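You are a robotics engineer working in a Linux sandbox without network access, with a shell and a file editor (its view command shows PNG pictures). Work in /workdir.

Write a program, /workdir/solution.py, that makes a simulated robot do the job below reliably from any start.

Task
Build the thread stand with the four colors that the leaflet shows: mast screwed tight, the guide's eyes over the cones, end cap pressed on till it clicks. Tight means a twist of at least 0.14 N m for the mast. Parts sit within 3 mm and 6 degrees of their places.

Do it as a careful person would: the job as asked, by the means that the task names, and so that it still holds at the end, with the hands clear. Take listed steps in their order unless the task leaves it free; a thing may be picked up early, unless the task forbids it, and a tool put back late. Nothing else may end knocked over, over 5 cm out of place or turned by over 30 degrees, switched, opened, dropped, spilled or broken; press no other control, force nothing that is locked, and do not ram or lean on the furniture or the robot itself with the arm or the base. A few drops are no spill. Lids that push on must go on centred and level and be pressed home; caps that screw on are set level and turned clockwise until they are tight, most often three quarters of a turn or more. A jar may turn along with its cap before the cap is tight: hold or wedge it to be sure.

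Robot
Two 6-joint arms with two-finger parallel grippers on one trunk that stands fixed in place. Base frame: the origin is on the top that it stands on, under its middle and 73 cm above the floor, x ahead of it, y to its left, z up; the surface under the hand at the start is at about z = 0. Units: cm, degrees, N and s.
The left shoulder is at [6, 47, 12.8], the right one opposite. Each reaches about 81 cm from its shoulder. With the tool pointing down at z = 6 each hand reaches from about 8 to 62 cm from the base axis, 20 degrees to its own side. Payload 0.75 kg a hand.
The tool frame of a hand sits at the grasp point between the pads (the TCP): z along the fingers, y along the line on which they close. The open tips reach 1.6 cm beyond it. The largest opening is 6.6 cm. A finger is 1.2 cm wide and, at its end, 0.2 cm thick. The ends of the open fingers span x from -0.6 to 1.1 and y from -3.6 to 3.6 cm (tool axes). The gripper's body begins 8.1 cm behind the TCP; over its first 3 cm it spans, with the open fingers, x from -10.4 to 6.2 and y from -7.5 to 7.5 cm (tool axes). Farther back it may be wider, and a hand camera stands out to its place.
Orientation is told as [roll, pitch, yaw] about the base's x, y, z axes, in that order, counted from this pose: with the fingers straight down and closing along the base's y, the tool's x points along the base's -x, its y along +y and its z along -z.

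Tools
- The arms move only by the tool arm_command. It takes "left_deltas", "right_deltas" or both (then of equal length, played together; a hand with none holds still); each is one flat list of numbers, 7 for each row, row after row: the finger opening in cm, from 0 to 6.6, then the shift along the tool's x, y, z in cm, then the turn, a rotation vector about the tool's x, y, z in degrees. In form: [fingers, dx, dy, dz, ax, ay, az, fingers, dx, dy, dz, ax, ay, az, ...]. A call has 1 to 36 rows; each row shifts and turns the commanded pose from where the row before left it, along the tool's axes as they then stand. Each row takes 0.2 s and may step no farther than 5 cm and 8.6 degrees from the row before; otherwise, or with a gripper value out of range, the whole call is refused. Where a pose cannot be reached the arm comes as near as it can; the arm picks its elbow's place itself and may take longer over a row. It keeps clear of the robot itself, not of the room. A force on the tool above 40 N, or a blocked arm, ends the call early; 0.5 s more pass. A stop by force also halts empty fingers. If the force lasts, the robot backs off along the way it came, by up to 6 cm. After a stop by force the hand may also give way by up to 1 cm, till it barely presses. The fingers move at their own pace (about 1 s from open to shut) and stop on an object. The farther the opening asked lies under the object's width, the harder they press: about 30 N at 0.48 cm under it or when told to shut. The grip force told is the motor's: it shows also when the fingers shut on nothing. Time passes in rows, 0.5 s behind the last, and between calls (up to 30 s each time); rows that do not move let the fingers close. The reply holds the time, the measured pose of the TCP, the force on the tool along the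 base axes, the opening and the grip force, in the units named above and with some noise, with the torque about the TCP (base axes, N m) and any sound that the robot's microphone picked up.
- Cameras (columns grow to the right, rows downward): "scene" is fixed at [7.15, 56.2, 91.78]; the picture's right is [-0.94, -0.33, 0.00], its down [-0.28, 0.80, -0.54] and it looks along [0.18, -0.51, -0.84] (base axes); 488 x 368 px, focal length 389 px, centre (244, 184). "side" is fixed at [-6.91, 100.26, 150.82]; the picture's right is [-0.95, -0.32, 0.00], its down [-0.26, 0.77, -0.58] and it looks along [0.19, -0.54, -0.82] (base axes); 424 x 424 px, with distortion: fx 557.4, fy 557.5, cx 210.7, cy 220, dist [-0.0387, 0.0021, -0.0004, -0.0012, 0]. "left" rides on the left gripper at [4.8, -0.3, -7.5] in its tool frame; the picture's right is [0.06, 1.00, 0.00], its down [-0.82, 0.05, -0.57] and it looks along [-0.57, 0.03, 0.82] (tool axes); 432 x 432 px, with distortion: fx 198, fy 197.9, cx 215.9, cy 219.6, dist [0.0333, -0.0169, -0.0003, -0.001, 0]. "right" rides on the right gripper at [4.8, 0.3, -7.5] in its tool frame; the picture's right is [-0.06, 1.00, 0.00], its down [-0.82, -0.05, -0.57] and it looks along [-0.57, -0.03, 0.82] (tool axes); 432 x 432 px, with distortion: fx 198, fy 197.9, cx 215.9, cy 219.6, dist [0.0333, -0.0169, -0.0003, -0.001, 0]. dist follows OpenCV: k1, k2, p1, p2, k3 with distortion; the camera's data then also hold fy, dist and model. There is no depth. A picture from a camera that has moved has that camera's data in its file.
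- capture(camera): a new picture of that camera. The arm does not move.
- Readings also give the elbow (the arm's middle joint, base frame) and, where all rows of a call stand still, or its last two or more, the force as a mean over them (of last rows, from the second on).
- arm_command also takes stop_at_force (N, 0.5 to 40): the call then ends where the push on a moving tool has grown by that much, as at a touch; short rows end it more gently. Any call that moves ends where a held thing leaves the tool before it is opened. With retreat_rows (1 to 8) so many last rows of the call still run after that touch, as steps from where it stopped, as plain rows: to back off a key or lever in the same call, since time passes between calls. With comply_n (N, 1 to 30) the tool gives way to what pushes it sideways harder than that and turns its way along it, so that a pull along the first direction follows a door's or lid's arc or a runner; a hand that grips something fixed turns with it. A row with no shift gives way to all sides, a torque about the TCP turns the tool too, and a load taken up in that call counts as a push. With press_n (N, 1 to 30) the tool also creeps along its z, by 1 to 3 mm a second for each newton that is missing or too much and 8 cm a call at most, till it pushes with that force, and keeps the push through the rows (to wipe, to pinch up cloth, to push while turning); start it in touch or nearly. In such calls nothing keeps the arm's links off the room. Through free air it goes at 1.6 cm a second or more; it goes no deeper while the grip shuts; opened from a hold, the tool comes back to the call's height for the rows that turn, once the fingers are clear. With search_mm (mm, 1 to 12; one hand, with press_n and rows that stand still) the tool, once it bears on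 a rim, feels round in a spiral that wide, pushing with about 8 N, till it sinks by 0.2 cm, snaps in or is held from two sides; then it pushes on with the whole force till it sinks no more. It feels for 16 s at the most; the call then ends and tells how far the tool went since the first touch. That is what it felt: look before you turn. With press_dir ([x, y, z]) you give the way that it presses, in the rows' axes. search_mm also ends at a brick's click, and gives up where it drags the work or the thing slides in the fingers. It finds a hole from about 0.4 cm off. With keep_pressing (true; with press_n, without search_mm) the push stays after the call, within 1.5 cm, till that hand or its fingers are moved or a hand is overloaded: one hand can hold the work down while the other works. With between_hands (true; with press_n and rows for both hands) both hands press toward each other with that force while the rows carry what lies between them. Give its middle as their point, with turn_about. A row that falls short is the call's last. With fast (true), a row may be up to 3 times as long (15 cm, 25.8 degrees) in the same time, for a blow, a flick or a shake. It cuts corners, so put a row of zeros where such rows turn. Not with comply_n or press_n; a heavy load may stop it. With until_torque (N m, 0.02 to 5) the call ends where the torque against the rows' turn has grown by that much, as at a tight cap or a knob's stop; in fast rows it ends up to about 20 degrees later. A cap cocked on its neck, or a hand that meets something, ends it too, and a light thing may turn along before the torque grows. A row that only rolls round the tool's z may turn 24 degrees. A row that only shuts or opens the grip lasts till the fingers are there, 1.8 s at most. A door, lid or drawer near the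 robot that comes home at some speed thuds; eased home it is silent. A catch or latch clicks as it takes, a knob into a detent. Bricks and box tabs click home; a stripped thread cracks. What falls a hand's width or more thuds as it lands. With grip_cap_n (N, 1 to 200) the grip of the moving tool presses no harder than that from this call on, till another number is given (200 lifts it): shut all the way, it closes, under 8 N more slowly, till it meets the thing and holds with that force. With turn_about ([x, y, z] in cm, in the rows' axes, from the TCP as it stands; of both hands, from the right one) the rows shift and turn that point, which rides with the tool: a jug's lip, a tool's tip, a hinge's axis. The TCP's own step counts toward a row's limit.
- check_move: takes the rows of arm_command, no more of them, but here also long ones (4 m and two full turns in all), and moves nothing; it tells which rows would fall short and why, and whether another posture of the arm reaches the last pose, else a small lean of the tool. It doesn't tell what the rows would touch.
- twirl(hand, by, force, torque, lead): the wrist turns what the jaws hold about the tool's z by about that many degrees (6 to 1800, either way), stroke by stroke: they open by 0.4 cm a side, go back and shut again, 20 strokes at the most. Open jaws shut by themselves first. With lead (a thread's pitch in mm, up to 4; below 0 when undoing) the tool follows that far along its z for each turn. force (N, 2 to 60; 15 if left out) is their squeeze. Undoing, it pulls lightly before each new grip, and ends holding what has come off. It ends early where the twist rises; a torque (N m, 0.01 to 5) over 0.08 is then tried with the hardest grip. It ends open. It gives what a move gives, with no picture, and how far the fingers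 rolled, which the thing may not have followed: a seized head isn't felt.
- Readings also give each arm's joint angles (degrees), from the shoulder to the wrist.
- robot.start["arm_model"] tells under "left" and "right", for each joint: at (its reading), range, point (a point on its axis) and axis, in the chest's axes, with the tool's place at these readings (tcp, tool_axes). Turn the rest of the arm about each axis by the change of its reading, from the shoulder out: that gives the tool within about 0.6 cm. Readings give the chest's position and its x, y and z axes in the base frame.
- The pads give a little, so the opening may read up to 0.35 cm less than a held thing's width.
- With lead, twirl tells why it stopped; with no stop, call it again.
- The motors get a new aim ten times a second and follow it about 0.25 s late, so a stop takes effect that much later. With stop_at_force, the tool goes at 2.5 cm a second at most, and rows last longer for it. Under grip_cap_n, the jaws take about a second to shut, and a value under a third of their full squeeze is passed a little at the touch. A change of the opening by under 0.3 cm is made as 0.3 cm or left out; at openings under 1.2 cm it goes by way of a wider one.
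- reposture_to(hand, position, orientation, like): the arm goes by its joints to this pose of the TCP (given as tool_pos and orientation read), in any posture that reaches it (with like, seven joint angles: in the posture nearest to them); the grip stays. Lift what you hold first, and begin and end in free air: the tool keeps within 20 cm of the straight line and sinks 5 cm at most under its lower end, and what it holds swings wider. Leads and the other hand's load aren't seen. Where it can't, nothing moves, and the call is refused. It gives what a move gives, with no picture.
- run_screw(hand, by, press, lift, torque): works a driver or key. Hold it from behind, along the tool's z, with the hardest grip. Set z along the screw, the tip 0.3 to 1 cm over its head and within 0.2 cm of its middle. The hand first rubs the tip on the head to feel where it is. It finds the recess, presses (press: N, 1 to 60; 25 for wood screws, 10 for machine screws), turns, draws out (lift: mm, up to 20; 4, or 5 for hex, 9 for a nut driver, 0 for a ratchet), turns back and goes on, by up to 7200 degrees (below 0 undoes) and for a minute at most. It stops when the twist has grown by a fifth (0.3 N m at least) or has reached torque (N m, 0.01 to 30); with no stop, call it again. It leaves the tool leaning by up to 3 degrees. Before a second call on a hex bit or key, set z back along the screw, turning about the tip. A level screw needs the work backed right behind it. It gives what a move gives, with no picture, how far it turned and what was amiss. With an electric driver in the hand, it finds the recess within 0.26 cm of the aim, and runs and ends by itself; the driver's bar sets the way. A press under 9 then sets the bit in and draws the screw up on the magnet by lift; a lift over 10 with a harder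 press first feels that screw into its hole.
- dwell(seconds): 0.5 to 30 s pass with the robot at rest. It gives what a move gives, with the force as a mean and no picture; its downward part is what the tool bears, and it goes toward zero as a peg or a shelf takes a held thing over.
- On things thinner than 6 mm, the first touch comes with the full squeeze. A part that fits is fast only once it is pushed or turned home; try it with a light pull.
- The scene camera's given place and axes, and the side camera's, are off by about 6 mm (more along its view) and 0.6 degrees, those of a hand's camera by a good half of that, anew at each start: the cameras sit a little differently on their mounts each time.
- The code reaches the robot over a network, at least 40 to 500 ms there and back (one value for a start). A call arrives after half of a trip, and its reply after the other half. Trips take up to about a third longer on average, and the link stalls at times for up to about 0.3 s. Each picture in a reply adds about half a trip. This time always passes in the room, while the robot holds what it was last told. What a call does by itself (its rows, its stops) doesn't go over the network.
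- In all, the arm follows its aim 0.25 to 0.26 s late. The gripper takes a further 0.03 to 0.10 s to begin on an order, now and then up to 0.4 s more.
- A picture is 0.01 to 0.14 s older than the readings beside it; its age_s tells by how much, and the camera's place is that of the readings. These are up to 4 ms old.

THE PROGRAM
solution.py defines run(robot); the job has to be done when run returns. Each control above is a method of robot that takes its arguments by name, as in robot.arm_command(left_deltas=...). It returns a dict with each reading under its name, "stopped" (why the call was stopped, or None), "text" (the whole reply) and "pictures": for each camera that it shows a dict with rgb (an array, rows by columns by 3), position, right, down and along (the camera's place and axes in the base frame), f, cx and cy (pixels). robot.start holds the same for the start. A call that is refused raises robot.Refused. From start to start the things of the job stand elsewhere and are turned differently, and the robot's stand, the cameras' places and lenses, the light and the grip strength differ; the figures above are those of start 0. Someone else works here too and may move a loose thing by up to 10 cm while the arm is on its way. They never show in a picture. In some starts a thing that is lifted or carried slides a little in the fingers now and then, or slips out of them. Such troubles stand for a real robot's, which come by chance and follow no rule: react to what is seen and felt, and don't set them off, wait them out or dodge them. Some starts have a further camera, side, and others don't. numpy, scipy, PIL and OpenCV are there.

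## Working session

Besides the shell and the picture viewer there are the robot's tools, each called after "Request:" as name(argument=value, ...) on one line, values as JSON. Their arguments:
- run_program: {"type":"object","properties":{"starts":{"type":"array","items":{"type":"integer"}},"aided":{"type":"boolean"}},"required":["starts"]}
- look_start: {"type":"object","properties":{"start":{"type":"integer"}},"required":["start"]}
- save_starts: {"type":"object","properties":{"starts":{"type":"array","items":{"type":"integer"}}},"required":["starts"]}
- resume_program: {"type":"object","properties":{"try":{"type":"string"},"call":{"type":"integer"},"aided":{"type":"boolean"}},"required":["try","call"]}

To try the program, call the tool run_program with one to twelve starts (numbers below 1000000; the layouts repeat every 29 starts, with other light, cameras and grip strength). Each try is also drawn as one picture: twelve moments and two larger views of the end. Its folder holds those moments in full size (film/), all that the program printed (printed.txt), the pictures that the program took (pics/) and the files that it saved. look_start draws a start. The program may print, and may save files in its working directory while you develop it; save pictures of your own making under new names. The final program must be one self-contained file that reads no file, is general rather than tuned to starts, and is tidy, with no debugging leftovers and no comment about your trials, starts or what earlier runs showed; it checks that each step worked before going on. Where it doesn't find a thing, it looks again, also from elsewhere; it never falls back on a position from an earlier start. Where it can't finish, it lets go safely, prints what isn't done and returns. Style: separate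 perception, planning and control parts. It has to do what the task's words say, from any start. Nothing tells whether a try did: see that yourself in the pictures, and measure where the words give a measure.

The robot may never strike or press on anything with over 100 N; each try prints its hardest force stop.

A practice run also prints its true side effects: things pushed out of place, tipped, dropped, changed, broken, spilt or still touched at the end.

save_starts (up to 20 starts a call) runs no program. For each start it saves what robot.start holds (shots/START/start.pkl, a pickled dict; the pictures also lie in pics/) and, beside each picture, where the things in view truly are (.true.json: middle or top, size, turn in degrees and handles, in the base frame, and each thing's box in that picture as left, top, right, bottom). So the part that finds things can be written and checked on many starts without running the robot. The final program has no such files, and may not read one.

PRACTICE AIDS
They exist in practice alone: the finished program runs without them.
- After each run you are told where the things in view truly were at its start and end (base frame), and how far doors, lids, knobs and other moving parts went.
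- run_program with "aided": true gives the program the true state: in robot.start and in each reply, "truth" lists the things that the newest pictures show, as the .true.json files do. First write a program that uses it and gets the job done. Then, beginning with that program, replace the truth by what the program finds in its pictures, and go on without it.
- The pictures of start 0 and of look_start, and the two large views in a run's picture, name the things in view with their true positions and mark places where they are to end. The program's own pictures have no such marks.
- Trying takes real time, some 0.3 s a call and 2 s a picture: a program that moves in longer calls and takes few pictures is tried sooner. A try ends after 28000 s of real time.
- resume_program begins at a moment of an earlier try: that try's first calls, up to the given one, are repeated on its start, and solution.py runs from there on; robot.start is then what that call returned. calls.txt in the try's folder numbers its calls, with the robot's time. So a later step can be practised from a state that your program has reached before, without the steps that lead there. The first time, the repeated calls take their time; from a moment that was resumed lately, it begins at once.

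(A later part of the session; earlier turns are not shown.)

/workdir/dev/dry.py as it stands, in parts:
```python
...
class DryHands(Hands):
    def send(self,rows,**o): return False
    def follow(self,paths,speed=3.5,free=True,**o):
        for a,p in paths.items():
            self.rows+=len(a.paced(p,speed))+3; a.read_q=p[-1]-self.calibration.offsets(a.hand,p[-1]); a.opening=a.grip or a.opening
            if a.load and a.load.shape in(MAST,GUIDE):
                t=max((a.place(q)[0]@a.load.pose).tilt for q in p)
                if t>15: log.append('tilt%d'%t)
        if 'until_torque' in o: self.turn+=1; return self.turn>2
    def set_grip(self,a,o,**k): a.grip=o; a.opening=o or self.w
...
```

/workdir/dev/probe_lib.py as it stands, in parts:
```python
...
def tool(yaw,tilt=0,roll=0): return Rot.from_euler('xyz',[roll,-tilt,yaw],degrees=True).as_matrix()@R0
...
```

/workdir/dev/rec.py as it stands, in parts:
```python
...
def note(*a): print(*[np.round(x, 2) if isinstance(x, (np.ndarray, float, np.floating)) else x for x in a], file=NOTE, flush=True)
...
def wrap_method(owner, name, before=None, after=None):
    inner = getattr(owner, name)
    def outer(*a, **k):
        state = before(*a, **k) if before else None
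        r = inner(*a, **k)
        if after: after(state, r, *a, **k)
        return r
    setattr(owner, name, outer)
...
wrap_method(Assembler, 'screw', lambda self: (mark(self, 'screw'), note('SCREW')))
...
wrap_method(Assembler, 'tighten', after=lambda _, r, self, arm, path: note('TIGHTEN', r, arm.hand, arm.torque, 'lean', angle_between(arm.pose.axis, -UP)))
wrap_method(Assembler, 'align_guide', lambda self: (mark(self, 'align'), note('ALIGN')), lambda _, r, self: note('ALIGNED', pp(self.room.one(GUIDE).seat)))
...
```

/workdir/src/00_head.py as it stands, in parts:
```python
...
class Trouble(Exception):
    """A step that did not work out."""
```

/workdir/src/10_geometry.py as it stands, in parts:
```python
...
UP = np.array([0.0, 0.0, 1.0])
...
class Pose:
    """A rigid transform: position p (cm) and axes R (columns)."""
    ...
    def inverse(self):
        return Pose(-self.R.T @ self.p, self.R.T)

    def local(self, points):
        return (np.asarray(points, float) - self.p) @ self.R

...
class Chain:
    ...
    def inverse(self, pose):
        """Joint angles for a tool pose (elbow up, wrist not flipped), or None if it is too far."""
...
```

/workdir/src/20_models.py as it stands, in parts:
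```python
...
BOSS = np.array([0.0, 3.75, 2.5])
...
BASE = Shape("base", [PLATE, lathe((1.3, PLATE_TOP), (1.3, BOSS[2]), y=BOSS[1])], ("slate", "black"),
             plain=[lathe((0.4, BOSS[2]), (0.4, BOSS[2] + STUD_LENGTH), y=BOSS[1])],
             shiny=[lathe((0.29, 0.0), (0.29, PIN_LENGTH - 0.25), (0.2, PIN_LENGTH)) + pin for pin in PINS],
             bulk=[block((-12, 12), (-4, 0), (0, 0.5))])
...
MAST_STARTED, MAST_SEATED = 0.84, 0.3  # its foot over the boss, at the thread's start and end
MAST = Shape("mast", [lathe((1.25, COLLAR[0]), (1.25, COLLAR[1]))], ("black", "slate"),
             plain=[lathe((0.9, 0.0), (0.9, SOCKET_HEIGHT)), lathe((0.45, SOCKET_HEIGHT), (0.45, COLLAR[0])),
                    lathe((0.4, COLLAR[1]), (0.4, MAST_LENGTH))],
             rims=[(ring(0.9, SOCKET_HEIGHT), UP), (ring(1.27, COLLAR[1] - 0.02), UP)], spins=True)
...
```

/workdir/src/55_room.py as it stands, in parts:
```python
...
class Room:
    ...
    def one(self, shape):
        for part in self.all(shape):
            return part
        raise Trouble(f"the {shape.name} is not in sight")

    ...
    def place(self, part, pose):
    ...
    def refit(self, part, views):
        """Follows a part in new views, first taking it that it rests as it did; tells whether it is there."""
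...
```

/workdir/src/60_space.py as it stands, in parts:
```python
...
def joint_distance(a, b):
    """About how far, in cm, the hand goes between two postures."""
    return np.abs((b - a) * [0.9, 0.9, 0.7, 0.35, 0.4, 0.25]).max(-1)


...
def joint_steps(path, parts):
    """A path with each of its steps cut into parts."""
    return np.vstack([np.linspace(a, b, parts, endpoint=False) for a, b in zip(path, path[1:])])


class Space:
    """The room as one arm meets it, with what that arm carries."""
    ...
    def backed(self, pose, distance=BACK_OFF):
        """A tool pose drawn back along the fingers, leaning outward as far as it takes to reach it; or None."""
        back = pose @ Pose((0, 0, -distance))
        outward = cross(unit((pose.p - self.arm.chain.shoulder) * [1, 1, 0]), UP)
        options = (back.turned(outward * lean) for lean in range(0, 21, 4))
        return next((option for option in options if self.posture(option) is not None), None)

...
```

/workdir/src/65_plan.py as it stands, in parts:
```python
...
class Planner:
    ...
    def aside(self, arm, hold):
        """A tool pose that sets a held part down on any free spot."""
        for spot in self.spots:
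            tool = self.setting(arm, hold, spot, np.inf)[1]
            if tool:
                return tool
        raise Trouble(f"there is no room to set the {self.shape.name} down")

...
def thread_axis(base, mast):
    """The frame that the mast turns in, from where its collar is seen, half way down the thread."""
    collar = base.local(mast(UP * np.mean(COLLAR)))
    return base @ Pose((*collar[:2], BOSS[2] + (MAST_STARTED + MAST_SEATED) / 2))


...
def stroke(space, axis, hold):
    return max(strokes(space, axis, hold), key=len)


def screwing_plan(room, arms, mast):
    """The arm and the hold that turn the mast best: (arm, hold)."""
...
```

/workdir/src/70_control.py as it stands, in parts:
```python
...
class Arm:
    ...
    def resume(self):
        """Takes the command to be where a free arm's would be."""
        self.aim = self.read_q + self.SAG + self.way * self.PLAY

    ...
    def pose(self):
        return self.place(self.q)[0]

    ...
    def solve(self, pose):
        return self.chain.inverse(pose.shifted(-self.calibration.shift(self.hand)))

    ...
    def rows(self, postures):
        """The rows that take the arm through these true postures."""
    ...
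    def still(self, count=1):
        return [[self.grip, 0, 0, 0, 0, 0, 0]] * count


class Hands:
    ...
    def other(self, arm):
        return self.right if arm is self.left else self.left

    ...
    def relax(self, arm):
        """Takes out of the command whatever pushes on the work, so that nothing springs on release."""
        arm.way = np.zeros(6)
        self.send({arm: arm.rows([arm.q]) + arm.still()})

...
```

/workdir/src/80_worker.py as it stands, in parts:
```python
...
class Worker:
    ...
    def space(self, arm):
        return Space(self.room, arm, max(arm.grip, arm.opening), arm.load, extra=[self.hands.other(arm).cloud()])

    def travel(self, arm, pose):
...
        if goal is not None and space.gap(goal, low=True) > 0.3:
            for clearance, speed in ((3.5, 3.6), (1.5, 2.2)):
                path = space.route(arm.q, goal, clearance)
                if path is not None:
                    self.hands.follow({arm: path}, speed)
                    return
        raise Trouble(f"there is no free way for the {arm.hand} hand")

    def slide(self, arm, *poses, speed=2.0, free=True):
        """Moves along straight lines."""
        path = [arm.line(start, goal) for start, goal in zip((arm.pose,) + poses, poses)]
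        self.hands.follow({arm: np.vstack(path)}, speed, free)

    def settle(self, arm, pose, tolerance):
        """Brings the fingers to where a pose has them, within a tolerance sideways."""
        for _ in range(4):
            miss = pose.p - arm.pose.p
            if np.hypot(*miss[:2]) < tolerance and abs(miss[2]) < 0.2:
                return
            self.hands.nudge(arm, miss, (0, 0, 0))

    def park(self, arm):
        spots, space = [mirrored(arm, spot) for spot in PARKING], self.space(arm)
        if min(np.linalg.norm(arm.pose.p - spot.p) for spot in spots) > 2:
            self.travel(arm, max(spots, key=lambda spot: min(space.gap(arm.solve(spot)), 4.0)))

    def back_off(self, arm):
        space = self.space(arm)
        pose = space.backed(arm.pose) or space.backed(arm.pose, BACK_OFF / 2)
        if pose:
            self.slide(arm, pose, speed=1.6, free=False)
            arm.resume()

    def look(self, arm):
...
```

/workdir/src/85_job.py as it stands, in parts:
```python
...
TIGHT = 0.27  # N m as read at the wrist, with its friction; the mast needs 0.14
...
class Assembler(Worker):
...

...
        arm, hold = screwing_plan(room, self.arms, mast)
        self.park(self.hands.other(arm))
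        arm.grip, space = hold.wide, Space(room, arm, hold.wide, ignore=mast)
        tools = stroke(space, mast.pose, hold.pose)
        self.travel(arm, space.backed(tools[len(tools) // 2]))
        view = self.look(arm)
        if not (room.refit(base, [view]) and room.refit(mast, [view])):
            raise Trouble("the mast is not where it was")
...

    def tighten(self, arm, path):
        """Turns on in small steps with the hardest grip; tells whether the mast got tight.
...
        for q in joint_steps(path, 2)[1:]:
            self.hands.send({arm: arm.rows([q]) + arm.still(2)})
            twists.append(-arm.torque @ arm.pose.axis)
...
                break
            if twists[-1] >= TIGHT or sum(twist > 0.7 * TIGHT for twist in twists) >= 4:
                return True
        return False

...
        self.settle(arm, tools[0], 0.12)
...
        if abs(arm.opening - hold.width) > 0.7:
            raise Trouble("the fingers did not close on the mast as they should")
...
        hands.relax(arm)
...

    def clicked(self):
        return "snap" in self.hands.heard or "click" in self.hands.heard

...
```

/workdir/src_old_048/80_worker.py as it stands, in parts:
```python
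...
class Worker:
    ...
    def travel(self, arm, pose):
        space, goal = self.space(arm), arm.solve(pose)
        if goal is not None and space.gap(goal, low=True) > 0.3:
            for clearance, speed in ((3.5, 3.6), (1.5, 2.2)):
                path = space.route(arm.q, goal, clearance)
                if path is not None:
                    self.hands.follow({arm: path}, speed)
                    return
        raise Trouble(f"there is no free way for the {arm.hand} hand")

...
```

```bash
cd /workdir && cat src/60_space.py src/00_head.py && cat dev/dry.py && cat dev/t109.py dev/turns.py dev/sum.sh dev/show.sh
```

```text
# ======================================================================================
# Planning: postures and free paths
# ======================================================================================
EASY_POSTURE = np.array([[-150, 150], [-95, 64], [20, 170], [-130, 130], [14, 118], [-165, 165]])
POSTURE_MARGIN = np.array([6, 6, 12, 6, 6, 6])
BACK_OFF = 6.0


def segment_distance(points, a, b):
    along = np.clip((points - a) @ (b - a) / ((b - a) @ (b - a)), 0, 1)
    return np.linalg.norm(points - a - along[:, None] * (b - a), axis=1).min(initial=99.0)


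def strain(q):
    """How awkward a posture is: a stretched elbow, a twisted or straight wrist and joints near their limits."""
    spare = np.minimum(q - EASY_POSTURE[:, 0], EASY_POSTURE[:, 1] - q) / POSTURE_MARGIN
    return ((max(0, 45 - q[2]) / 10) ** 2 + (q[3] / 45) ** 2 + (max(0, 30 - q[4]) / 8) ** 2 + (q[5] / 110) ** 2
            + 16 * max(0, 1 - spare.min()) ** 2)


def joint_distance(a, b):
    """About how far, in cm, the hand goes between two postures."""
    return np.abs((b - a) * [0.9, 0.9, 0.7, 0.35, 0.4, 0.25]).max(-1)


def joint_path(corners):
    steps = [np.linspace(a, b, int(joint_distance(a, b) / 1.2) + 2)[1:] for a, b in zip(corners, corners[1:])]
    return np.vstack([corners[0]] + steps)


def joint_steps(path, parts):
    """A path with each of its steps cut into parts."""
    return np.vstack([np.linspace(a, b, parts, endpoint=False) for a, b in zip(path, path[1:])])


class Space:
    """The room as one arm meets it, with what that arm carries."""

    def __init__(self, room, arm, opening, load=None, ignore=None, extra=()):
        self.arm, self.board, self.load, self.leaflets = arm, room.board, load, room.all(LEAFLET)
        clouds = [part.pose(part.shape.cloud) for part in room.others(ignore) if part.shape is not LEAFLET]
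        points = np.vstack([TRUNK.cloud[::3], *extra, *clouds])
        self.obstacles, self.tall = np.vstack([points, ARM_FOOT + arm.chain.shoulder]), points[points[:, 2] > 9]
        self.fingers = finger_shape(round(opening, 1))

    def posture(self, pose):
        """Joint angles for a tool pose, or None where it isn't in easy reach."""
        q = self.arm.solve(pose)
        if q is None or (q < EASY_POSTURE[:, 0]).any() or (q > EASY_POSTURE[:, 1]).any():
            return None
        return q

    def gap(self, q, low=False):
        """The least distance of arm and load from anything. If `low`, the fingers may skim what is under them."""
        tool, joints = self.arm.place(q)
        body, fingers = tool(HAND_BODY.corners), tool(self.fingers.corners)
        hand = np.vstack([body, fingers])
        local = tool.local(self.obstacles)
        skim = (fingers[:, 2] - ground_height(self.board, fingers)).min()
        beside = local[self.obstacles[:, 2] > fingers[:, 2].min() - 0.1] if low else local
        gaps = [HAND_BODY.distance(local), self.fingers.distance(beside) + 0.6 * low,
                (body[:, 2] - ground_height(self.board, body)).min(), 6.0 if low and skim > 0 else skim,
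                flat_distance(tool.p, joints[1]) - 12, ([68, 88] - np.abs(hand[:, :2])).min(),
                segment_distance(self.tall, joints[3], joints[4]) - 4.5,
                segment_distance(self.tall, joints[2], joints[3]) - 3.5,
                segment_distance(self.tall, joints[1], joints[2]) - 3.5]
        if self.load:
            pose = tool @ self.load.pose
            corners = pose(self.load.shape.corners[::4])
            hand = np.vstack([hand, corners])
            gaps += [self.load.shape.distance(pose.local(self.obstacles)),
                     (corners[:, 2] - ground_height(self.board, corners)).min()]
        return min(gaps + [LEAFLET.distance(leaflet.pose.local(hand)) - 0.5 for leaflet in self.leaflets])

    def backed(self, pose, distance=BACK_OFF):
        """A tool pose drawn back along the fingers, leaning outward as far as it takes to reach it; or None."""
        back = pose @ Pose((0, 0, -distance))
        outward = cross(unit((pose.p - self.arm.chain.shoulder) * [1, 1, 0]), UP)
        options = (back.turned(outward * lean) for lean in range(0, 21, 4))
        return next((option for option in options if self.posture(option) is not None), None)

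    def best(self, options, rise, limit=np.inf):
        """Of (cost, tool pose) options to work at and `rise` (a vector) above, the least awkward: (cost, pose)."""
        rated = []
        for cost, pose in options:
            top = self.posture(pose.shifted(rise))
            q = None if top is None else self.posture(pose)
            if q is not None:
                rated.append((cost + max(strain(q), strain(top)), pose, q, top))
        best = (limit, None)
        for cost, pose, q, top in sorted(rated, key=lambda option: option[0]):
            if cost >= best[0]:
                break
            gap = self.gap(q, low=True)
            back = self.backed(pose) if gap > 0.8 else None
            if back:
                gap = min([gap] + [self.gap(way, low=True) for way in (top, (q + top) / 2, self.posture(back))])
                if gap > 0.8 and cost + max(0, 3 - gap) ** 2 < best[0]:
                    best = (cost + max(0, 3 - gap) ** 2, pose)
        return best if best[1] else (np.inf, None)

    def drawn_in(self, pose, distances):
        """A tool pose drawn toward the shoulder by the first of these distances that brings it in reach; or None."""
        inward = unit((self.arm.chain.shoulder - pose.p) * [1, 1, 0])
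        options = (pose.shifted(inward * distance) for distance in distances)
        return next((option for option in options if self.posture(option) is not None), None)

    def _waypoints(self, start, goal):
        """Postures over both ends and scattered about the way between them."""
        poses = [self.drawn_in(self.arm.place(end)[0].raised(height), range(0, 18, 3))
                 for end in (start, goal) for height in (4, 8, 13, 19, 26)]
        chance = np.random.default_rng(0)
        for share in np.linspace(0, 1, 90):
            pose = self.arm.place(start + share * (goal - start))[0]
            if self.load is not None and self.load.shape in (MAST, GUIDE):
                pose = Pose(pose.p, swing((pose @ self.load.pose).axis, UP) @ pose.R)
            poses.append(pose.shifted(chance.uniform((-18, -18, -2), (18, 18, 14))))
        return [q for q in map(self.posture, filter(None, poses)) if q is not None]

    def route(self, start, goal, clearance):
        """A short path between two postures that keeps a clearance, less only near its ends; or None."""
        ends = [min(clearance, self.gap(q)) - 0.15 for q in (start, goal)]

        def clear(q):
            ramps = (end + 0.1 * clearance * max(0, joint_distance(at, q) - 5) for end, at in zip(ends, (start, goal)))
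            return self.gap(q) >= min(clearance, *ramps)

        def free(a, b):
            return all(clear(q) for q in np.random.default_rng(0).permutation(joint_path([a, b])))

        if free(start, goal):
            return joint_path([start, goal])
        nodes = np.array([start, goal] + [q for q in self._waypoints(start, goal) if clear(q)])
        lengths, checked = joint_distance(nodes[:, None], nodes[None]) + 6.0, set()
        while True:
            before, order = dijkstra(lengths, indices=1, return_predecessors=True)[1], [0]
            if before[0] < 0:
                return None
            while order[-1] != 1:
                order.append(before[order[-1]])
            for a, b in zip(order, order[1:]):
                if (a, b) not in checked and not free(nodes[a], nodes[b]):
                    lengths[a, b] = lengths[b, a] = 0
                    break
                checked.add((a, b))
            else:
                return joint_path(nodes[order])
"""Builds the four-cone thread stand that the leaflet shows."""
import functools
import itertools

import cv2
import numpy as np
from scipy import ndimage
from scipy.sparse.csgraph import dijkstra
from scipy.spatial import ConvexHull
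from scipy.spatial.transform import Rotation


class Trouble(Exception):
    """A step that did not work out."""
"""Kinematic dry run of the planning on all layouts."""
from t17 import *
import traceback
KN={'cone stand base':BASE,'cone holder':HOLDER,'mast':MAST,'peg block':PEG_BLOCK,'end cap':CAP,'thread guide':GUIDE,'leaflet':LEAFLET,**{c+' thread cone':CONES[c] for c in THREAD_COLOURS}}
def parts_of(s):
    T=truth(s); out=[]; tb=[t for t in T if t['name']=='green work board'][0]
    for t in T:
        sh=KN.get(t['name'])
        if sh is None: continue
        x,y,z=t['centre']; z0=t['foot_top_z'][0]; tilt=t.get('tilt',0)
        if sh is LEAFLET: p=flat_pose(x,y,0,t['yaw']+90)@Pose((-9.9,0,0))
        elif sh is BASE:
            p=flat_pose(x,y,.9,t['yaw']); p=p.turned([0,-tilt,0],np.array([21,y,.9])); p=p.shifted(np.r_[(np.array([x,y,z])-p(sh.middle))[:2],0])
        elif sh is GUIDE: p=flat_pose(x,y,z0,t['yaw'])@Pose((0,2.85,0))
        elif sh is PEG_BLOCK: p=flat_pose(x,y,z0,t['yaw'])
        elif tilt>45:
            p=Pose(R=rot(UP*(AZ+(94 if sh is CAP else -81)))@rot([0,tilt,0])); g=.9*(abs(y-tb['centre'][1])<45 and abs(x-34.5)<13.5); p=p.shifted(np.array([x,y,0])-p(sh.middle)*[1,1,0]); p=p.raised(g-p(sh.corners)[:,2].min())
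        elif tilt>0:
            p=Pose(R=rot([-tilt*np.sign(y),0,0])); p=p.shifted(np.array([x,y,z])-p(sh.middle))
        else: p=flat_pose(x,y,z0)
        out.append(Part(sh,p))
    return tb['centre'],out
class Robot: pass
class DryHands(Hands):
    def send(self,rows,**o): return False
    def follow(self,paths,speed=3.5,free=True,**o):
        for a,p in paths.items():
            self.rows+=len(a.paced(p,speed))+3; a.read_q=p[-1]-self.calibration.offsets(a.hand,p[-1]); a.opening=a.grip or a.opening
            if a.load and a.load.shape in(MAST,GUIDE):
                t=max((a.place(q)[0]@a.load.pose).tilt for q in p)
                if t>15: log.append('tilt%d'%t)
        if 'until_torque' in o: self.turn+=1; return self.turn>2
    def set_grip(self,a,o,**k): a.grip=o; a.opening=o or self.w
class V: pass
Hands.look=lambda self,a: (lambda v:(setattr(v,"tool",a.pose),v)[1])(V())
class Dry(Assembler):
    def look(self,a): v=V(); v.tool=a.pose; return v
    def pick(self,part,arm,hold,tool,lift):
        self.hands.w=hold.width; log.append('%s%d'%(arm.hand[0].upper(),hold.lean)+('h' if part.shape is GUIDE and hold.width>2 else 'b' if part.shape is GUIDE and hold.width<1 else '')); super().pick(part,arm,hold,tool,lift)
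    def insert(self,arm,step,tool):
        q=arm.solve(tool.raised(step.handling.entry+HOVER)); c=Planner(self.room,self.arms,step).fitting(arm,held(arm.load,arm.width))[0]
        if c>6: log.append('(c%d e%d)'%(c,q[2]))
        super().insert(arm,step,tool)
    def put_down(self,arm,tool): log.append('>(%d,%d)'%tuple(tool.p[:2])); super().put_down(arm,tool)
    def press_cap(self):
        a,h=touching_plan(self.room,self.arms,self.room.one(CAP),DOME_HOLDS); log.append('dome%s%d/e%d'%(a.hand[0],h.lean,a.solve(self.room.one(CAP).pose@h.pose)[2]))
        try: super().press_cap()
        except Trouble as t:
            if 'click' not in str(t): raise
        self.hands.heard='snap'
    def tighten(self,arm,path): log.append('screw %s%d/%d'%(arm.hand[0].upper(),angle_between(arm.pose.axis,-self.room.one(BASE).pose.axis),10*len(path))); return True
    def inspect(self,part):
        arm=min(self.arms,key=lambda arm:flat_distance(arm.chain.shoulder,part.middle)); self.park(self.hands.other(arm)); arm.grip=6.6
        P=side_views(self.space(arm),part.middle); log.append('i%d'%len(P))
        for p in P: self.travel(arm,p)
    def start_thread(self,arm): q=arm.pose; super().start_thread(arm); self.hands.turn=0; log.append('t%d'%np.linalg.norm(rotvec(q.R.T@arm.pose.R)))
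    def lower(self,arm,seat):
        super().lower(arm,seat); self.slide(arm,seat@arm.load.pose.inverse()); return True
    def screw(self): self.hands.w=2.5; super().screw()
    def align_guide(self): a,h=touching_plan(self.room,self.arms,self.room.one(GUIDE),BAR_HOLDS); log.append('bar%s%d'%(a.hand[0],h.lean)); super().align_guide()
Room.refit=lambda *a:True
import S
S.peeks=lambda *a:[np.zeros(3)]
_route=Space.route
def route(self,a,b,c):
    r=_route(self,a,b,c)
    if r is None: log.append('!%.0f'%c)
    return r
Space.route=route
AZ=0
if __name__=='__main__':
  for s in [int(a) for a in sys.argv[1:]] or [s for s in range(29) if s!=22]:
    r=Robot(); r.start=pickle.load(open(f'/workdir/shots/{s}/start.pkl','rb')); log=[]; t0=time.time()
    d=Dry(r); H=d.hands; H.__class__=DryHands; H.rows=0; H.turn=0; b,d.room.parts=parts_of(s); H.calibration.x[-3:]=b[0],b[1],0
    for a in d.arms: a.read_q=a.solve(mirrored(a,OUTER_SURVEY[-1],d.board_shift()))
    try:
        for st in assembly_steps(['blue','white','black','beige']):
            log.append('|'+{HOLDER:'',MAST:'M ',GUIDE:'G ',CAP:'C '}.get(st.shape,'c')); d.do(st)
        d.clear_hands(None)
    except Trouble as e: log.append('TROUBLE '+str(e))
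    print(s,'%.0fs/%.0fs'%(time.time()-t0,H.rows*.2),''.join(l if l[0] in '|>' or l[0] in 'LR' else ' '+l for l in log),flush=True)
from S import *
for d in sorted(sum((glob.glob('/workdir/runs/'+a+'_start*/log.pkl') for a in sys.argv[1:]),[])):
    L=pickle.load(open(d,'rb')); out=[]; prev=None
    a0,end=L['marks']['screw'][0],L['marks'].get('step9',(1e9,))[0]
    for n,k,r in L['calls']:
        if 'clock' not in r: continue
        hs=[h for h in('left','right') if h+'_deltas' in k]
        if a0<n<=end and len(hs)==1 and 'grip_cap_n' in k and r[hs[0]+'_opening']<3 and prev[hs[0]+'_opening']>3:
            h=hs[0]; a,b=rpose(prev,h),rpose(r,h); out.append('%.2f'%a.local(b.p)[1])
        prev=r
    print(d.split('/')[-2][1:].replace('_start','/'),' '.join(out))
from S import *
for d in sorted(glob.glob('/workdir/runs/'+sys.argv[1]+'_start*/log.pkl')):
    L=pickle.load(open(d,'rb')); tot=0; prev=None; on=False; tw=[]
    end=L['marks'].get('step9',(1e9,))[0]
    for n,k,r in L['calls']:
        if 'clock' not in r: continue
        on|='until_torque' in k
        hs=[h for h in('left','right') if h+'_deltas' in k]
        if on and n<=end and len(hs)==1 and r[hs[0]+'_opening']<3 and prev[hs[0]+'_opening']<3:
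            h=hs[0]; a,b=rpose(prev,h),rpose(r,h); tot+=(a.yaw-b.yaw+20)%360-20; tw.append(-np.array(r[h+'_torque'])@b.axis)
        prev=r
    print(d.split('/')[-2][1:].replace('_start','/'),'%d'%tot,np.round(tw[-6:],2))
#!/bin/bash
for d in /workdir/runs/$1_start*; do echo -n "$(basename $d) "; grep -h "^STEP\|^FEEL\|^LOWER\|TROUBLE\|TIGHTEN\|PRESS\|PUTDOWN\|CRASH" $d/note.txt | awk '/^STEP/{printf " |%s:",$2;next} /^FEEL/{printf "%s",($2=="True"?"+":"-");next} /^LOWER/{printf "%s",($2=="True"?"":"L");next} /^PUTDOWN/{printf ">";next} /^TROUBLE/{printf "!";next} {printf "%s%s",substr($1,1,1),substr($2,1,1)}'; echo " $(grep -h CALLS $d/note.txt)"; grep -h "TROUBLE\|REFUSED" $d/note.txt | cut -c1-110 | sed "s/'outer', //g" | uniq -c | head -8; done
#!/bin/bash
# show.sh RUN from to [width]
awk -v a="^STEP $2 " -v b="^STEP $3 " '$0~a{p=1} $0~b{p=0} p' /workdir/runs/$1/note.txt | grep -v "^   [a-z]\|^ travelled\|^ settled\|^TEXT stopped" | awk '/^SURVEY/{s=1;print} /^STOCK/{s=0} !s' | cut -c1-${4:-160}
```

```bash
cd /workdir && ls -d src_old_048 && diff -r src src_old_048 && python3 - <<'EOF'
p='src/85_job.py'
s=open(p).read()
a=s.index('    def tighten(self, arm, path):')
b=s.index('    def clicked(self):')
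new='''    def straddle(self, mast):
        """Brings open fingers round the mast's collar. Returns the arm, its hold and the tool poses of a stroke."""
        room, base = self.room, self.room.one(BASE)
        arm, hold = screwing_plan(room, self.arms, mast)
        self.park(self.hands.other(arm))
        arm.grip, space = hold.wide, Space(room, arm, hold.wide, ignore=mast)
        tools = stroke(space, mast.pose, hold.pose)
        self.travel(arm, space.backed(tools[len(tools) // 2]))
        view = self.look(arm)
        if not (room.refit(base, [view]) and room.refit(mast, [view])):
            raise Trouble("the mast is not where it was")
        tools = stroke(space, arm.pose @ view.tool.inverse() @ thread_axis(base.pose, mast.pose), hold.pose)
        if len(tools) < 3:
            raise Trouble("the mast is out of reach")
        self.slide(arm, tools[len(tools) // 2])
        return arm, hold, tools

    def tighten(self, arm, path):
        """Turns on in small steps with the hardest grip; tells whether the mast got tight.
        It gives up if the collar starts to roll out of the fingers."""
        twists, width = [], arm.opening
        for q in joint_steps(path, 2)[1:]:
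            self.hands.send({arm: arm.rows([q]) + arm.still(2)})
            twists.append(-arm.torque @ arm.pose.axis)
            if arm.opening < width - 0.12 or len(twists) >= 8 and max(twists[-3:]) < 0.1:
                break
            if twists[-1] >= TIGHT or sum(twist > 0.7 * TIGHT for twist in twists) >= 4:
                return True
        return False

    def turn_mast(self, arm, hold, tools, firmly):
        """One stroke. Returns whether the mast resisted it, and how far the closing fingers were drawn aside."""
        hands, path = self.hands, np.array([arm.solve(tool) for tool in tools])
        hands.follow({arm: np.vstack([arm.q, path[joint_distance(path, arm.q).argmin()::-1]])}, 4.2)
        self.settle(arm, tools[0], 0.12)
        hands.set_grip(arm, 0, grip_cap_n=200 if firmly else 12)
        if abs(arm.opening - hold.width) > 0.7:
            raise Trouble("the fingers did not close on the mast as they should")
        drawn, path = abs(tools[0].local(arm.pose.p)[1]), path - path[0] + arm.q
        resisted = self.tighten(arm, path) if firmly else hands.follow({arm: path}, 4.2, free=False, until_torque=0.06)
        hands.relax(arm)
        hands.set_grip(arm, hold.wide, grip_cap_n=200)
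        arm.resume()
        return resisted, drawn

    def screw(self):
        """Turns the mast home stroke by stroke with a light grip, then tight with a hard one.
        If the fingers find it off their middle, the base has crept, and the hand takes aim again."""
        room, mast, base = self.room, self.room.one(MAST), self.room.one(BASE)
        arm, hold, tools = self.straddle(mast)
        snug = False
        for _ in range(40):
            resisted, drawn = self.turn_mast(arm, hold, tools, firmly=snug)
            mast.screwed, snug = snug and resisted, resisted
            if mast.screwed:
                break
            if drawn > 0.3:
                self.back_off(arm)
                arm, hold, tools = self.straddle(mast)
        self.back_off(arm)
        room.place(mast, base.pose @ Pose(BOSS + UP * MAST_SEATED))
        view = self.look(arm)
        if not (room.refit(base, [view]) and mast.screwed):
            raise Trouble("the mast does not get tight")
        room.refit(mast, [view])

'''
s=s[:a]+new+s[b:]
open(p,'w').write(s)
p='src/80_worker.py'
s=open(p).read()
old='''        space, goal = self.space(arm), arm.solve(pose)
'''
assert old in s
s=s.replace(old,'''        space, goal = self.space(arm), pose and arm.solve(pose)
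''')
open(p,'w').write(s)
p='dev/rec.py'
s=open(p).read()
s=s.replace("wrap_method(Assembler, 'tighten',","wrap_method(Assembler, 'straddle', lambda self, mast: note('STRADDLE'))\nwrap_method(Assembler, 'turn_mast', after=lambda _, r, *a, **k: note('STROKE', k, r[0], r[1]))\nwrap_method(Assembler, 'tighten',")
open(p,'w').write(s)
EOF
grep -n "screwed" src/*.py; cat src/55_room.py; cat dev/build.py
```

```text
src_old_048
src/20_models.py:156:        self.doubted = self.screwed = False
src/55_room.py:50:    """A pose and, for the mast, those into which it tips on its foot while it is not screwed on."""
src/55_room.py:133:        if not (part.screwed or fit.holds(enough, 15)):
src/55_room.py:136:        there = fit.holds(0.65, 45) if part.screwed else fit.holds(0.8, 15) or fit.holds()
src/85_job.py:21:        A mast that is screwed on moves with the base."""
src/85_job.py:29:                with_base |= room.refit(base, [view]) and support.screwed
src/85_job.py:192:            mast.screwed, snug = snug and resisted, resisted
src/85_job.py:193:            if mast.screwed:
src/85_job.py:201:        if not (room.refit(base, [view]) and mast.screwed):
# ======================================================================================
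# Perception: keeping track of the room
# ======================================================================================
INVENTORY = {LEAFLET: 1, BASE: 1, PEG_BLOCK: 1, MAST: 1,
             **{CONES[colour]: 1 for colour in ("red", "beige", "blue", "black", "white")},
             HOLDER: 4, GUIDE: 1, CAP: 1}
WIDE_SEARCH = (12, 8, 5, 3, 2)


def contrast(view, shape, pose):
    """How much more of a shape's materials shows just inside its outline than just outside."""
    points, normals = contour(view, [pose(piece) for piece in shape.pieces], finger_hulls(view), spacing=8)
    across = view.project(points)[:, None] + normals[:, None] * np.array([[-12], [-6], [6], [12]])
    return np.sum(sample(view.share(*shape.materials), across) @ [1, 1, -1, -1]) / (len(points) + 5)


def filling(views, shape, pose, others):
    """How much of a shape the views would show in this pose, and how much of that has its colour."""
    points, shown = pose(shape.skin), []
    for view in views:
        seen = ~hidden(view, points, blockers(view, others, pose(shape.middle)))
        shown.extend(sample(view.share(*shape.materials), view.project(points[seen])))
    return len(shown) / len(points), np.sum(shown) / (len(shown) + 1)


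def unsunk(view, shape, pose, board):
    """A small thing's distance shows poorly: a pose that lies too deep is drawn up along the line of sight."""
    corners, sight = pose(shape.corners), view.pose.p - pose(shape.middle)
    return pose.shifted(sight / sight[2] * max(0.0, ground_height(board, corners).min() - corners[:, 2].min()))


def pinched(view, shape, pose):
    """Whether a part at this pose is as wide between the pads as the fingers stand."""
    pads = [view.tool(PAD + [0, side * view.opening / 2, 0]) for side in (-1, 1)]
    return abs(sum(shape.distances(pose.local(pad)).min() for pad in pads)) < 0.7


def likely_slips(view, shape, prior, pads):
    """The poses into which a held part has most likely slid or pivoted."""
    (along, closing), sinks = view.tool.R.T[:2], np.arange(-1.0, 4.6, 0.5)
    if shape is MAST:
        return ([prior.shifted(-prior.axis * sink) for sink in sinks]
                + [prior.turned(closing * pivot, pads) for pivot in range(-30, 31, 2)])
    poses = [prior.shifted(along * side - prior.axis * sink).turned(closing * pivot, pads)
             for pivot in range(-100, 101, 10) for sink in sinks for side in (-1, -0.5, 0, 0.5, 1)]
    return sorted(poses, key=lambda pose: -contrast(view, shape, pose))[:20]


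def leanings(shape, pose):
    """A pose and, for the mast, those into which it tips on its foot while it is not screwed on."""
    leans = np.vstack([ring(lean, 0.0, count=int(2.2 * lean)) for lean in (3, 6, 9, 12)]) if shape is MAST else []
    return [pose] + [pose.turned(lean) for lean in leans]


def better_fit(near, far):
    """A fit found near the last pose, unless one of those found farther off is plainly better."""
    best = max(far, key=lambda fit: fit.support)
    return best if best.holds(0.68, 20) and best.support > near.support + 3 + 0.1 * near.count else near


def backdrop(view, mast, base):
    """The place on the base, in its own frame, before which a view shows the socket of a held mast."""
    eye, rim = base.local(view.pose.p), base.local(mast(UP * SOCKET_HEIGHT))
    return eye + (rim - eye) * (BOSS[2] - eye[2]) / (rim[2] - eye[2])


def fit_load(view, load, others):
    """Finds a held part in the hand's picture; it may have slid or pivoted between the pads.
    Before the boss, whose edge is much like its own, the mast's socket can't be made out."""
    def fitted(prior, **options):
        spread = (3, 3, 0.01 if load.shape is MAST else 3, 0.25, 0.25, 0.4)
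        fit = fit_pose([view], load.shape, prior, spread, others, pivot=prior.local(pads), **options)
        return fit if pinched(view, load.shape, fit.pose) else Fit(prior)

    prior, pads = view.tool @ load.pose, view.tool([0, 0, 1.1])
    bases = [part.pose for part in others if part.shape is BASE]
    if load.shape is MAST and any(flat_distance(backdrop(view, prior, base), BOSS) < 2.4 for base in bases):
        view.carried = [Part(MAST, prior)]
        return False
    starts = [prior] + [prior.turned(turn, pads) for turn in ring(1.0, 0.0, count=4) if load.shape is MAST]
    fit = best_fit(fitted(prior, start=start) for start in starts)
    if fit.share < 0.75 or load.shape is MAST:  # its dark collar may seem to fit where it has slid away
        fit = better_fit(fit, [fitted(slip, reaches=WIDE_SEARCH) for slip in likely_slips(view, load.shape, prior, pads)])
    load.unseen = 0 if fit.holds(0.45, 20) else load.unseen + 1
    if not load.unseen:
        load.pose = view.tool.inverse() @ fit.pose
    view.carried = [Part(load.shape, view.tool @ load.pose)]
    return not load.unseen


class Room:
    """The board and the parts that lie about or are fitted to the base."""

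    def __init__(self, calibration):
        self.calibration, self.parts = calibration, []
        self.feet = [chain.shoulder for chain in calibration.chains.values()]

    @property
    def board(self):
        return self.calibration.board

    def all(self, shape):
        return [part for part in self.parts if part.shape is shape]

    def one(self, shape):
        for part in self.all(shape):
            return part
        raise Trouble(f"the {shape.name} is not in sight")

    def others(self, part):
        return [other for other in self.parts if other is not part]

    def place(self, part, pose):
        part.pose = pose
        base = self.one(BASE)
        if part.seat:
            part.seat = base.pose.inverse() @ pose
        for other in self.parts:
            if other.seat:
                other.pose = base.pose @ other.seat

    def refit(self, part, views):
        """Follows a part in new views, first taking it that it rests as it did; tells whether it is there."""
        others = self.others(part)
        level = lies_level(part.shape, part.pose, self.board)
        tilt, height = (0.05, 0.03) if level else {BASE: (0.1, 0.05), GUIDE: (5.0, 0.2)}.get(part.shape, (1.0, 0.2))
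        yaw = 0.05 if part.shape.spins and part.pose.tilt < 3 else 5
        prior = flat_pose(*part.pose.p, part.pose.yaw) if level and part.pose.tilt < 3 else part.pose
        fit = fit_pose(views, part.shape, prior, (tilt, tilt, yaw, 1, 1, height), others)
        if not fit.holds(0.8, 15):
            fit = better_fit(fit, [fit_pose(views, part.shape, prior, (tilt, tilt, 2 * yaw, 1.5, 1.5, height), others, WIDE_SEARCH)])
        enough, tilt = (0.55, 3) if part.shape in (BASE, MAST) else (0.8, 6)
        if not (part.screwed or fit.holds(enough, 15)):
            fit = better_fit(fit, [fit_pose(views, part.shape, start, (tilt, tilt, 2 * yaw, 1.5, 1.5, 0.5), others, WIDE_SEARCH)
                                   for start in leanings(part.shape, part.pose)])
        there = fit.holds(0.65, 45) if part.screwed else fit.holds(0.8, 15) or fit.holds()
        if there:
            self.place(part, unsunk(views[0], CAP, fit.pose, self.board) if part.shape is CAP else fit.pose)
        return there

    def check(self, view):
        """Raises Trouble if a loose part that should show in a view is gone."""
        for part in self.parts:
            if part.seat or part.doubted or part.shape in (LEAFLET, MAST) or np.linalg.norm(part.middle - view.pose.p) > 32:
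                continue
            shown, coloured = filling([view], part.shape, part.pose, self.others(part))
            if shown > 0.6 and coloured < 0.12:
                part.doubted = True
                raise Trouble(f"a {part.shape.name} is no longer where it was")

    def _confirm(self, part, views):
        near = [view for view in nearest_views(views, part.middle, 7) if np.linalg.norm(view.pose.p - part.middle) < 50]
        return part.seat or part.shape is LEAFLET or len(near) < 2 or self.refit(part, near)

    def _find_on_pin(self, views, shape, poses):
        """Adds a part that sits on a pin, in about one of these poses."""
        if any(flat_distance(part.pose.p, poses[0].p) < 2.5 for part in self.all(shape)):
            return
        views, spread = nearest_views(views, poses[0](shape.pieces[0].mean(0)), 7), (3, 3, 2, 0.15, 0.15, 0.4)
        fit = best_fit(fit_pose(views, shape, pose, spread, self.parts, WIDE_SEARCH[1:])
                       for station in poses for pose in leanings(shape, station))
        if fit.holds() and filling(views, shape, fit.pose, self.parts)[1] > 0.25:
            self.parts.append(Part(shape, fit.pose))

    def _find_base(self, chart):
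        fitted = [part for part in self.parts if part.seat]
        self.parts = [part for part in self.parts if not part.seat]
        self.parts += [Part(BASE, fit.pose) for fit in find_parts(chart, self, BASE, 1)] + fitted
        if fitted:
            self.place(self.one(BASE), self.one(BASE).pose)

    def take_stock(self, views, held=(), step=None):
        """Keeps the parts that the views bear out and searches them for the rest. The part of the
        step that is under way may be on its pin."""
        def missing(shape):
            return INVENTORY[shape] - len(self.all(shape)) - held.count(shape)

        self.parts = [part for part in self.parts if self._confirm(part, views)]
        middle = self.board.p[1]
        chart = MaterialMap(views, (8, middle - 62), (72, middle + 62))
        for shape in INVENTORY:
            if step and shape is step.shape and missing(shape):
                self._find_on_pin(views, shape, step.stations(self.one(BASE).pose))
            if not missing(shape):
                continue
            if shape is BASE:
                self._find_base(chart)
            elif shape is MAST:
                for block in self.all(PEG_BLOCK):
                    self._find_on_pin(views, MAST, [block.pose.raised(PEG_BLOCK_TOP)])
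            else:
                self.parts += [Part(shape, fit.pose) for fit in find_parts(chart, self, shape, missing(shape))]
import glob,sys,pickle,base64
def text(extra=(),pre=''):
    t='\n\n'.join(open(f).read().rstrip('\n')+'\n' for f in sorted(glob.glob('/workdir/src/*.py'))+list(extra)).replace('\n\n\n\n','\n\n\n')
    return t+pre
if __name__=='__main__':
    a=sys.argv[1:]; pre=''
    if a and a[0]=='--state':
        run,name,*at=a[1].split(':'); a=a[2:]
        L=pickle.load(open(glob.glob(f'/workdir/runs/{run}/log.pkl')[0],'rb')); n,s=L['marks'][name]
        if at: n=int(at[0]); s['recover']=True
        pre='\nimport base64\nRESUME=(%d,%r,pickle.loads(base64.b64decode(%r)))\n'%(n,name,base64.b64encode(pickle.dumps(s)).decode()); print('resume call',n, list(L['marks']))
    open('/workdir/solution.py','w').write(text(a,pre))
```

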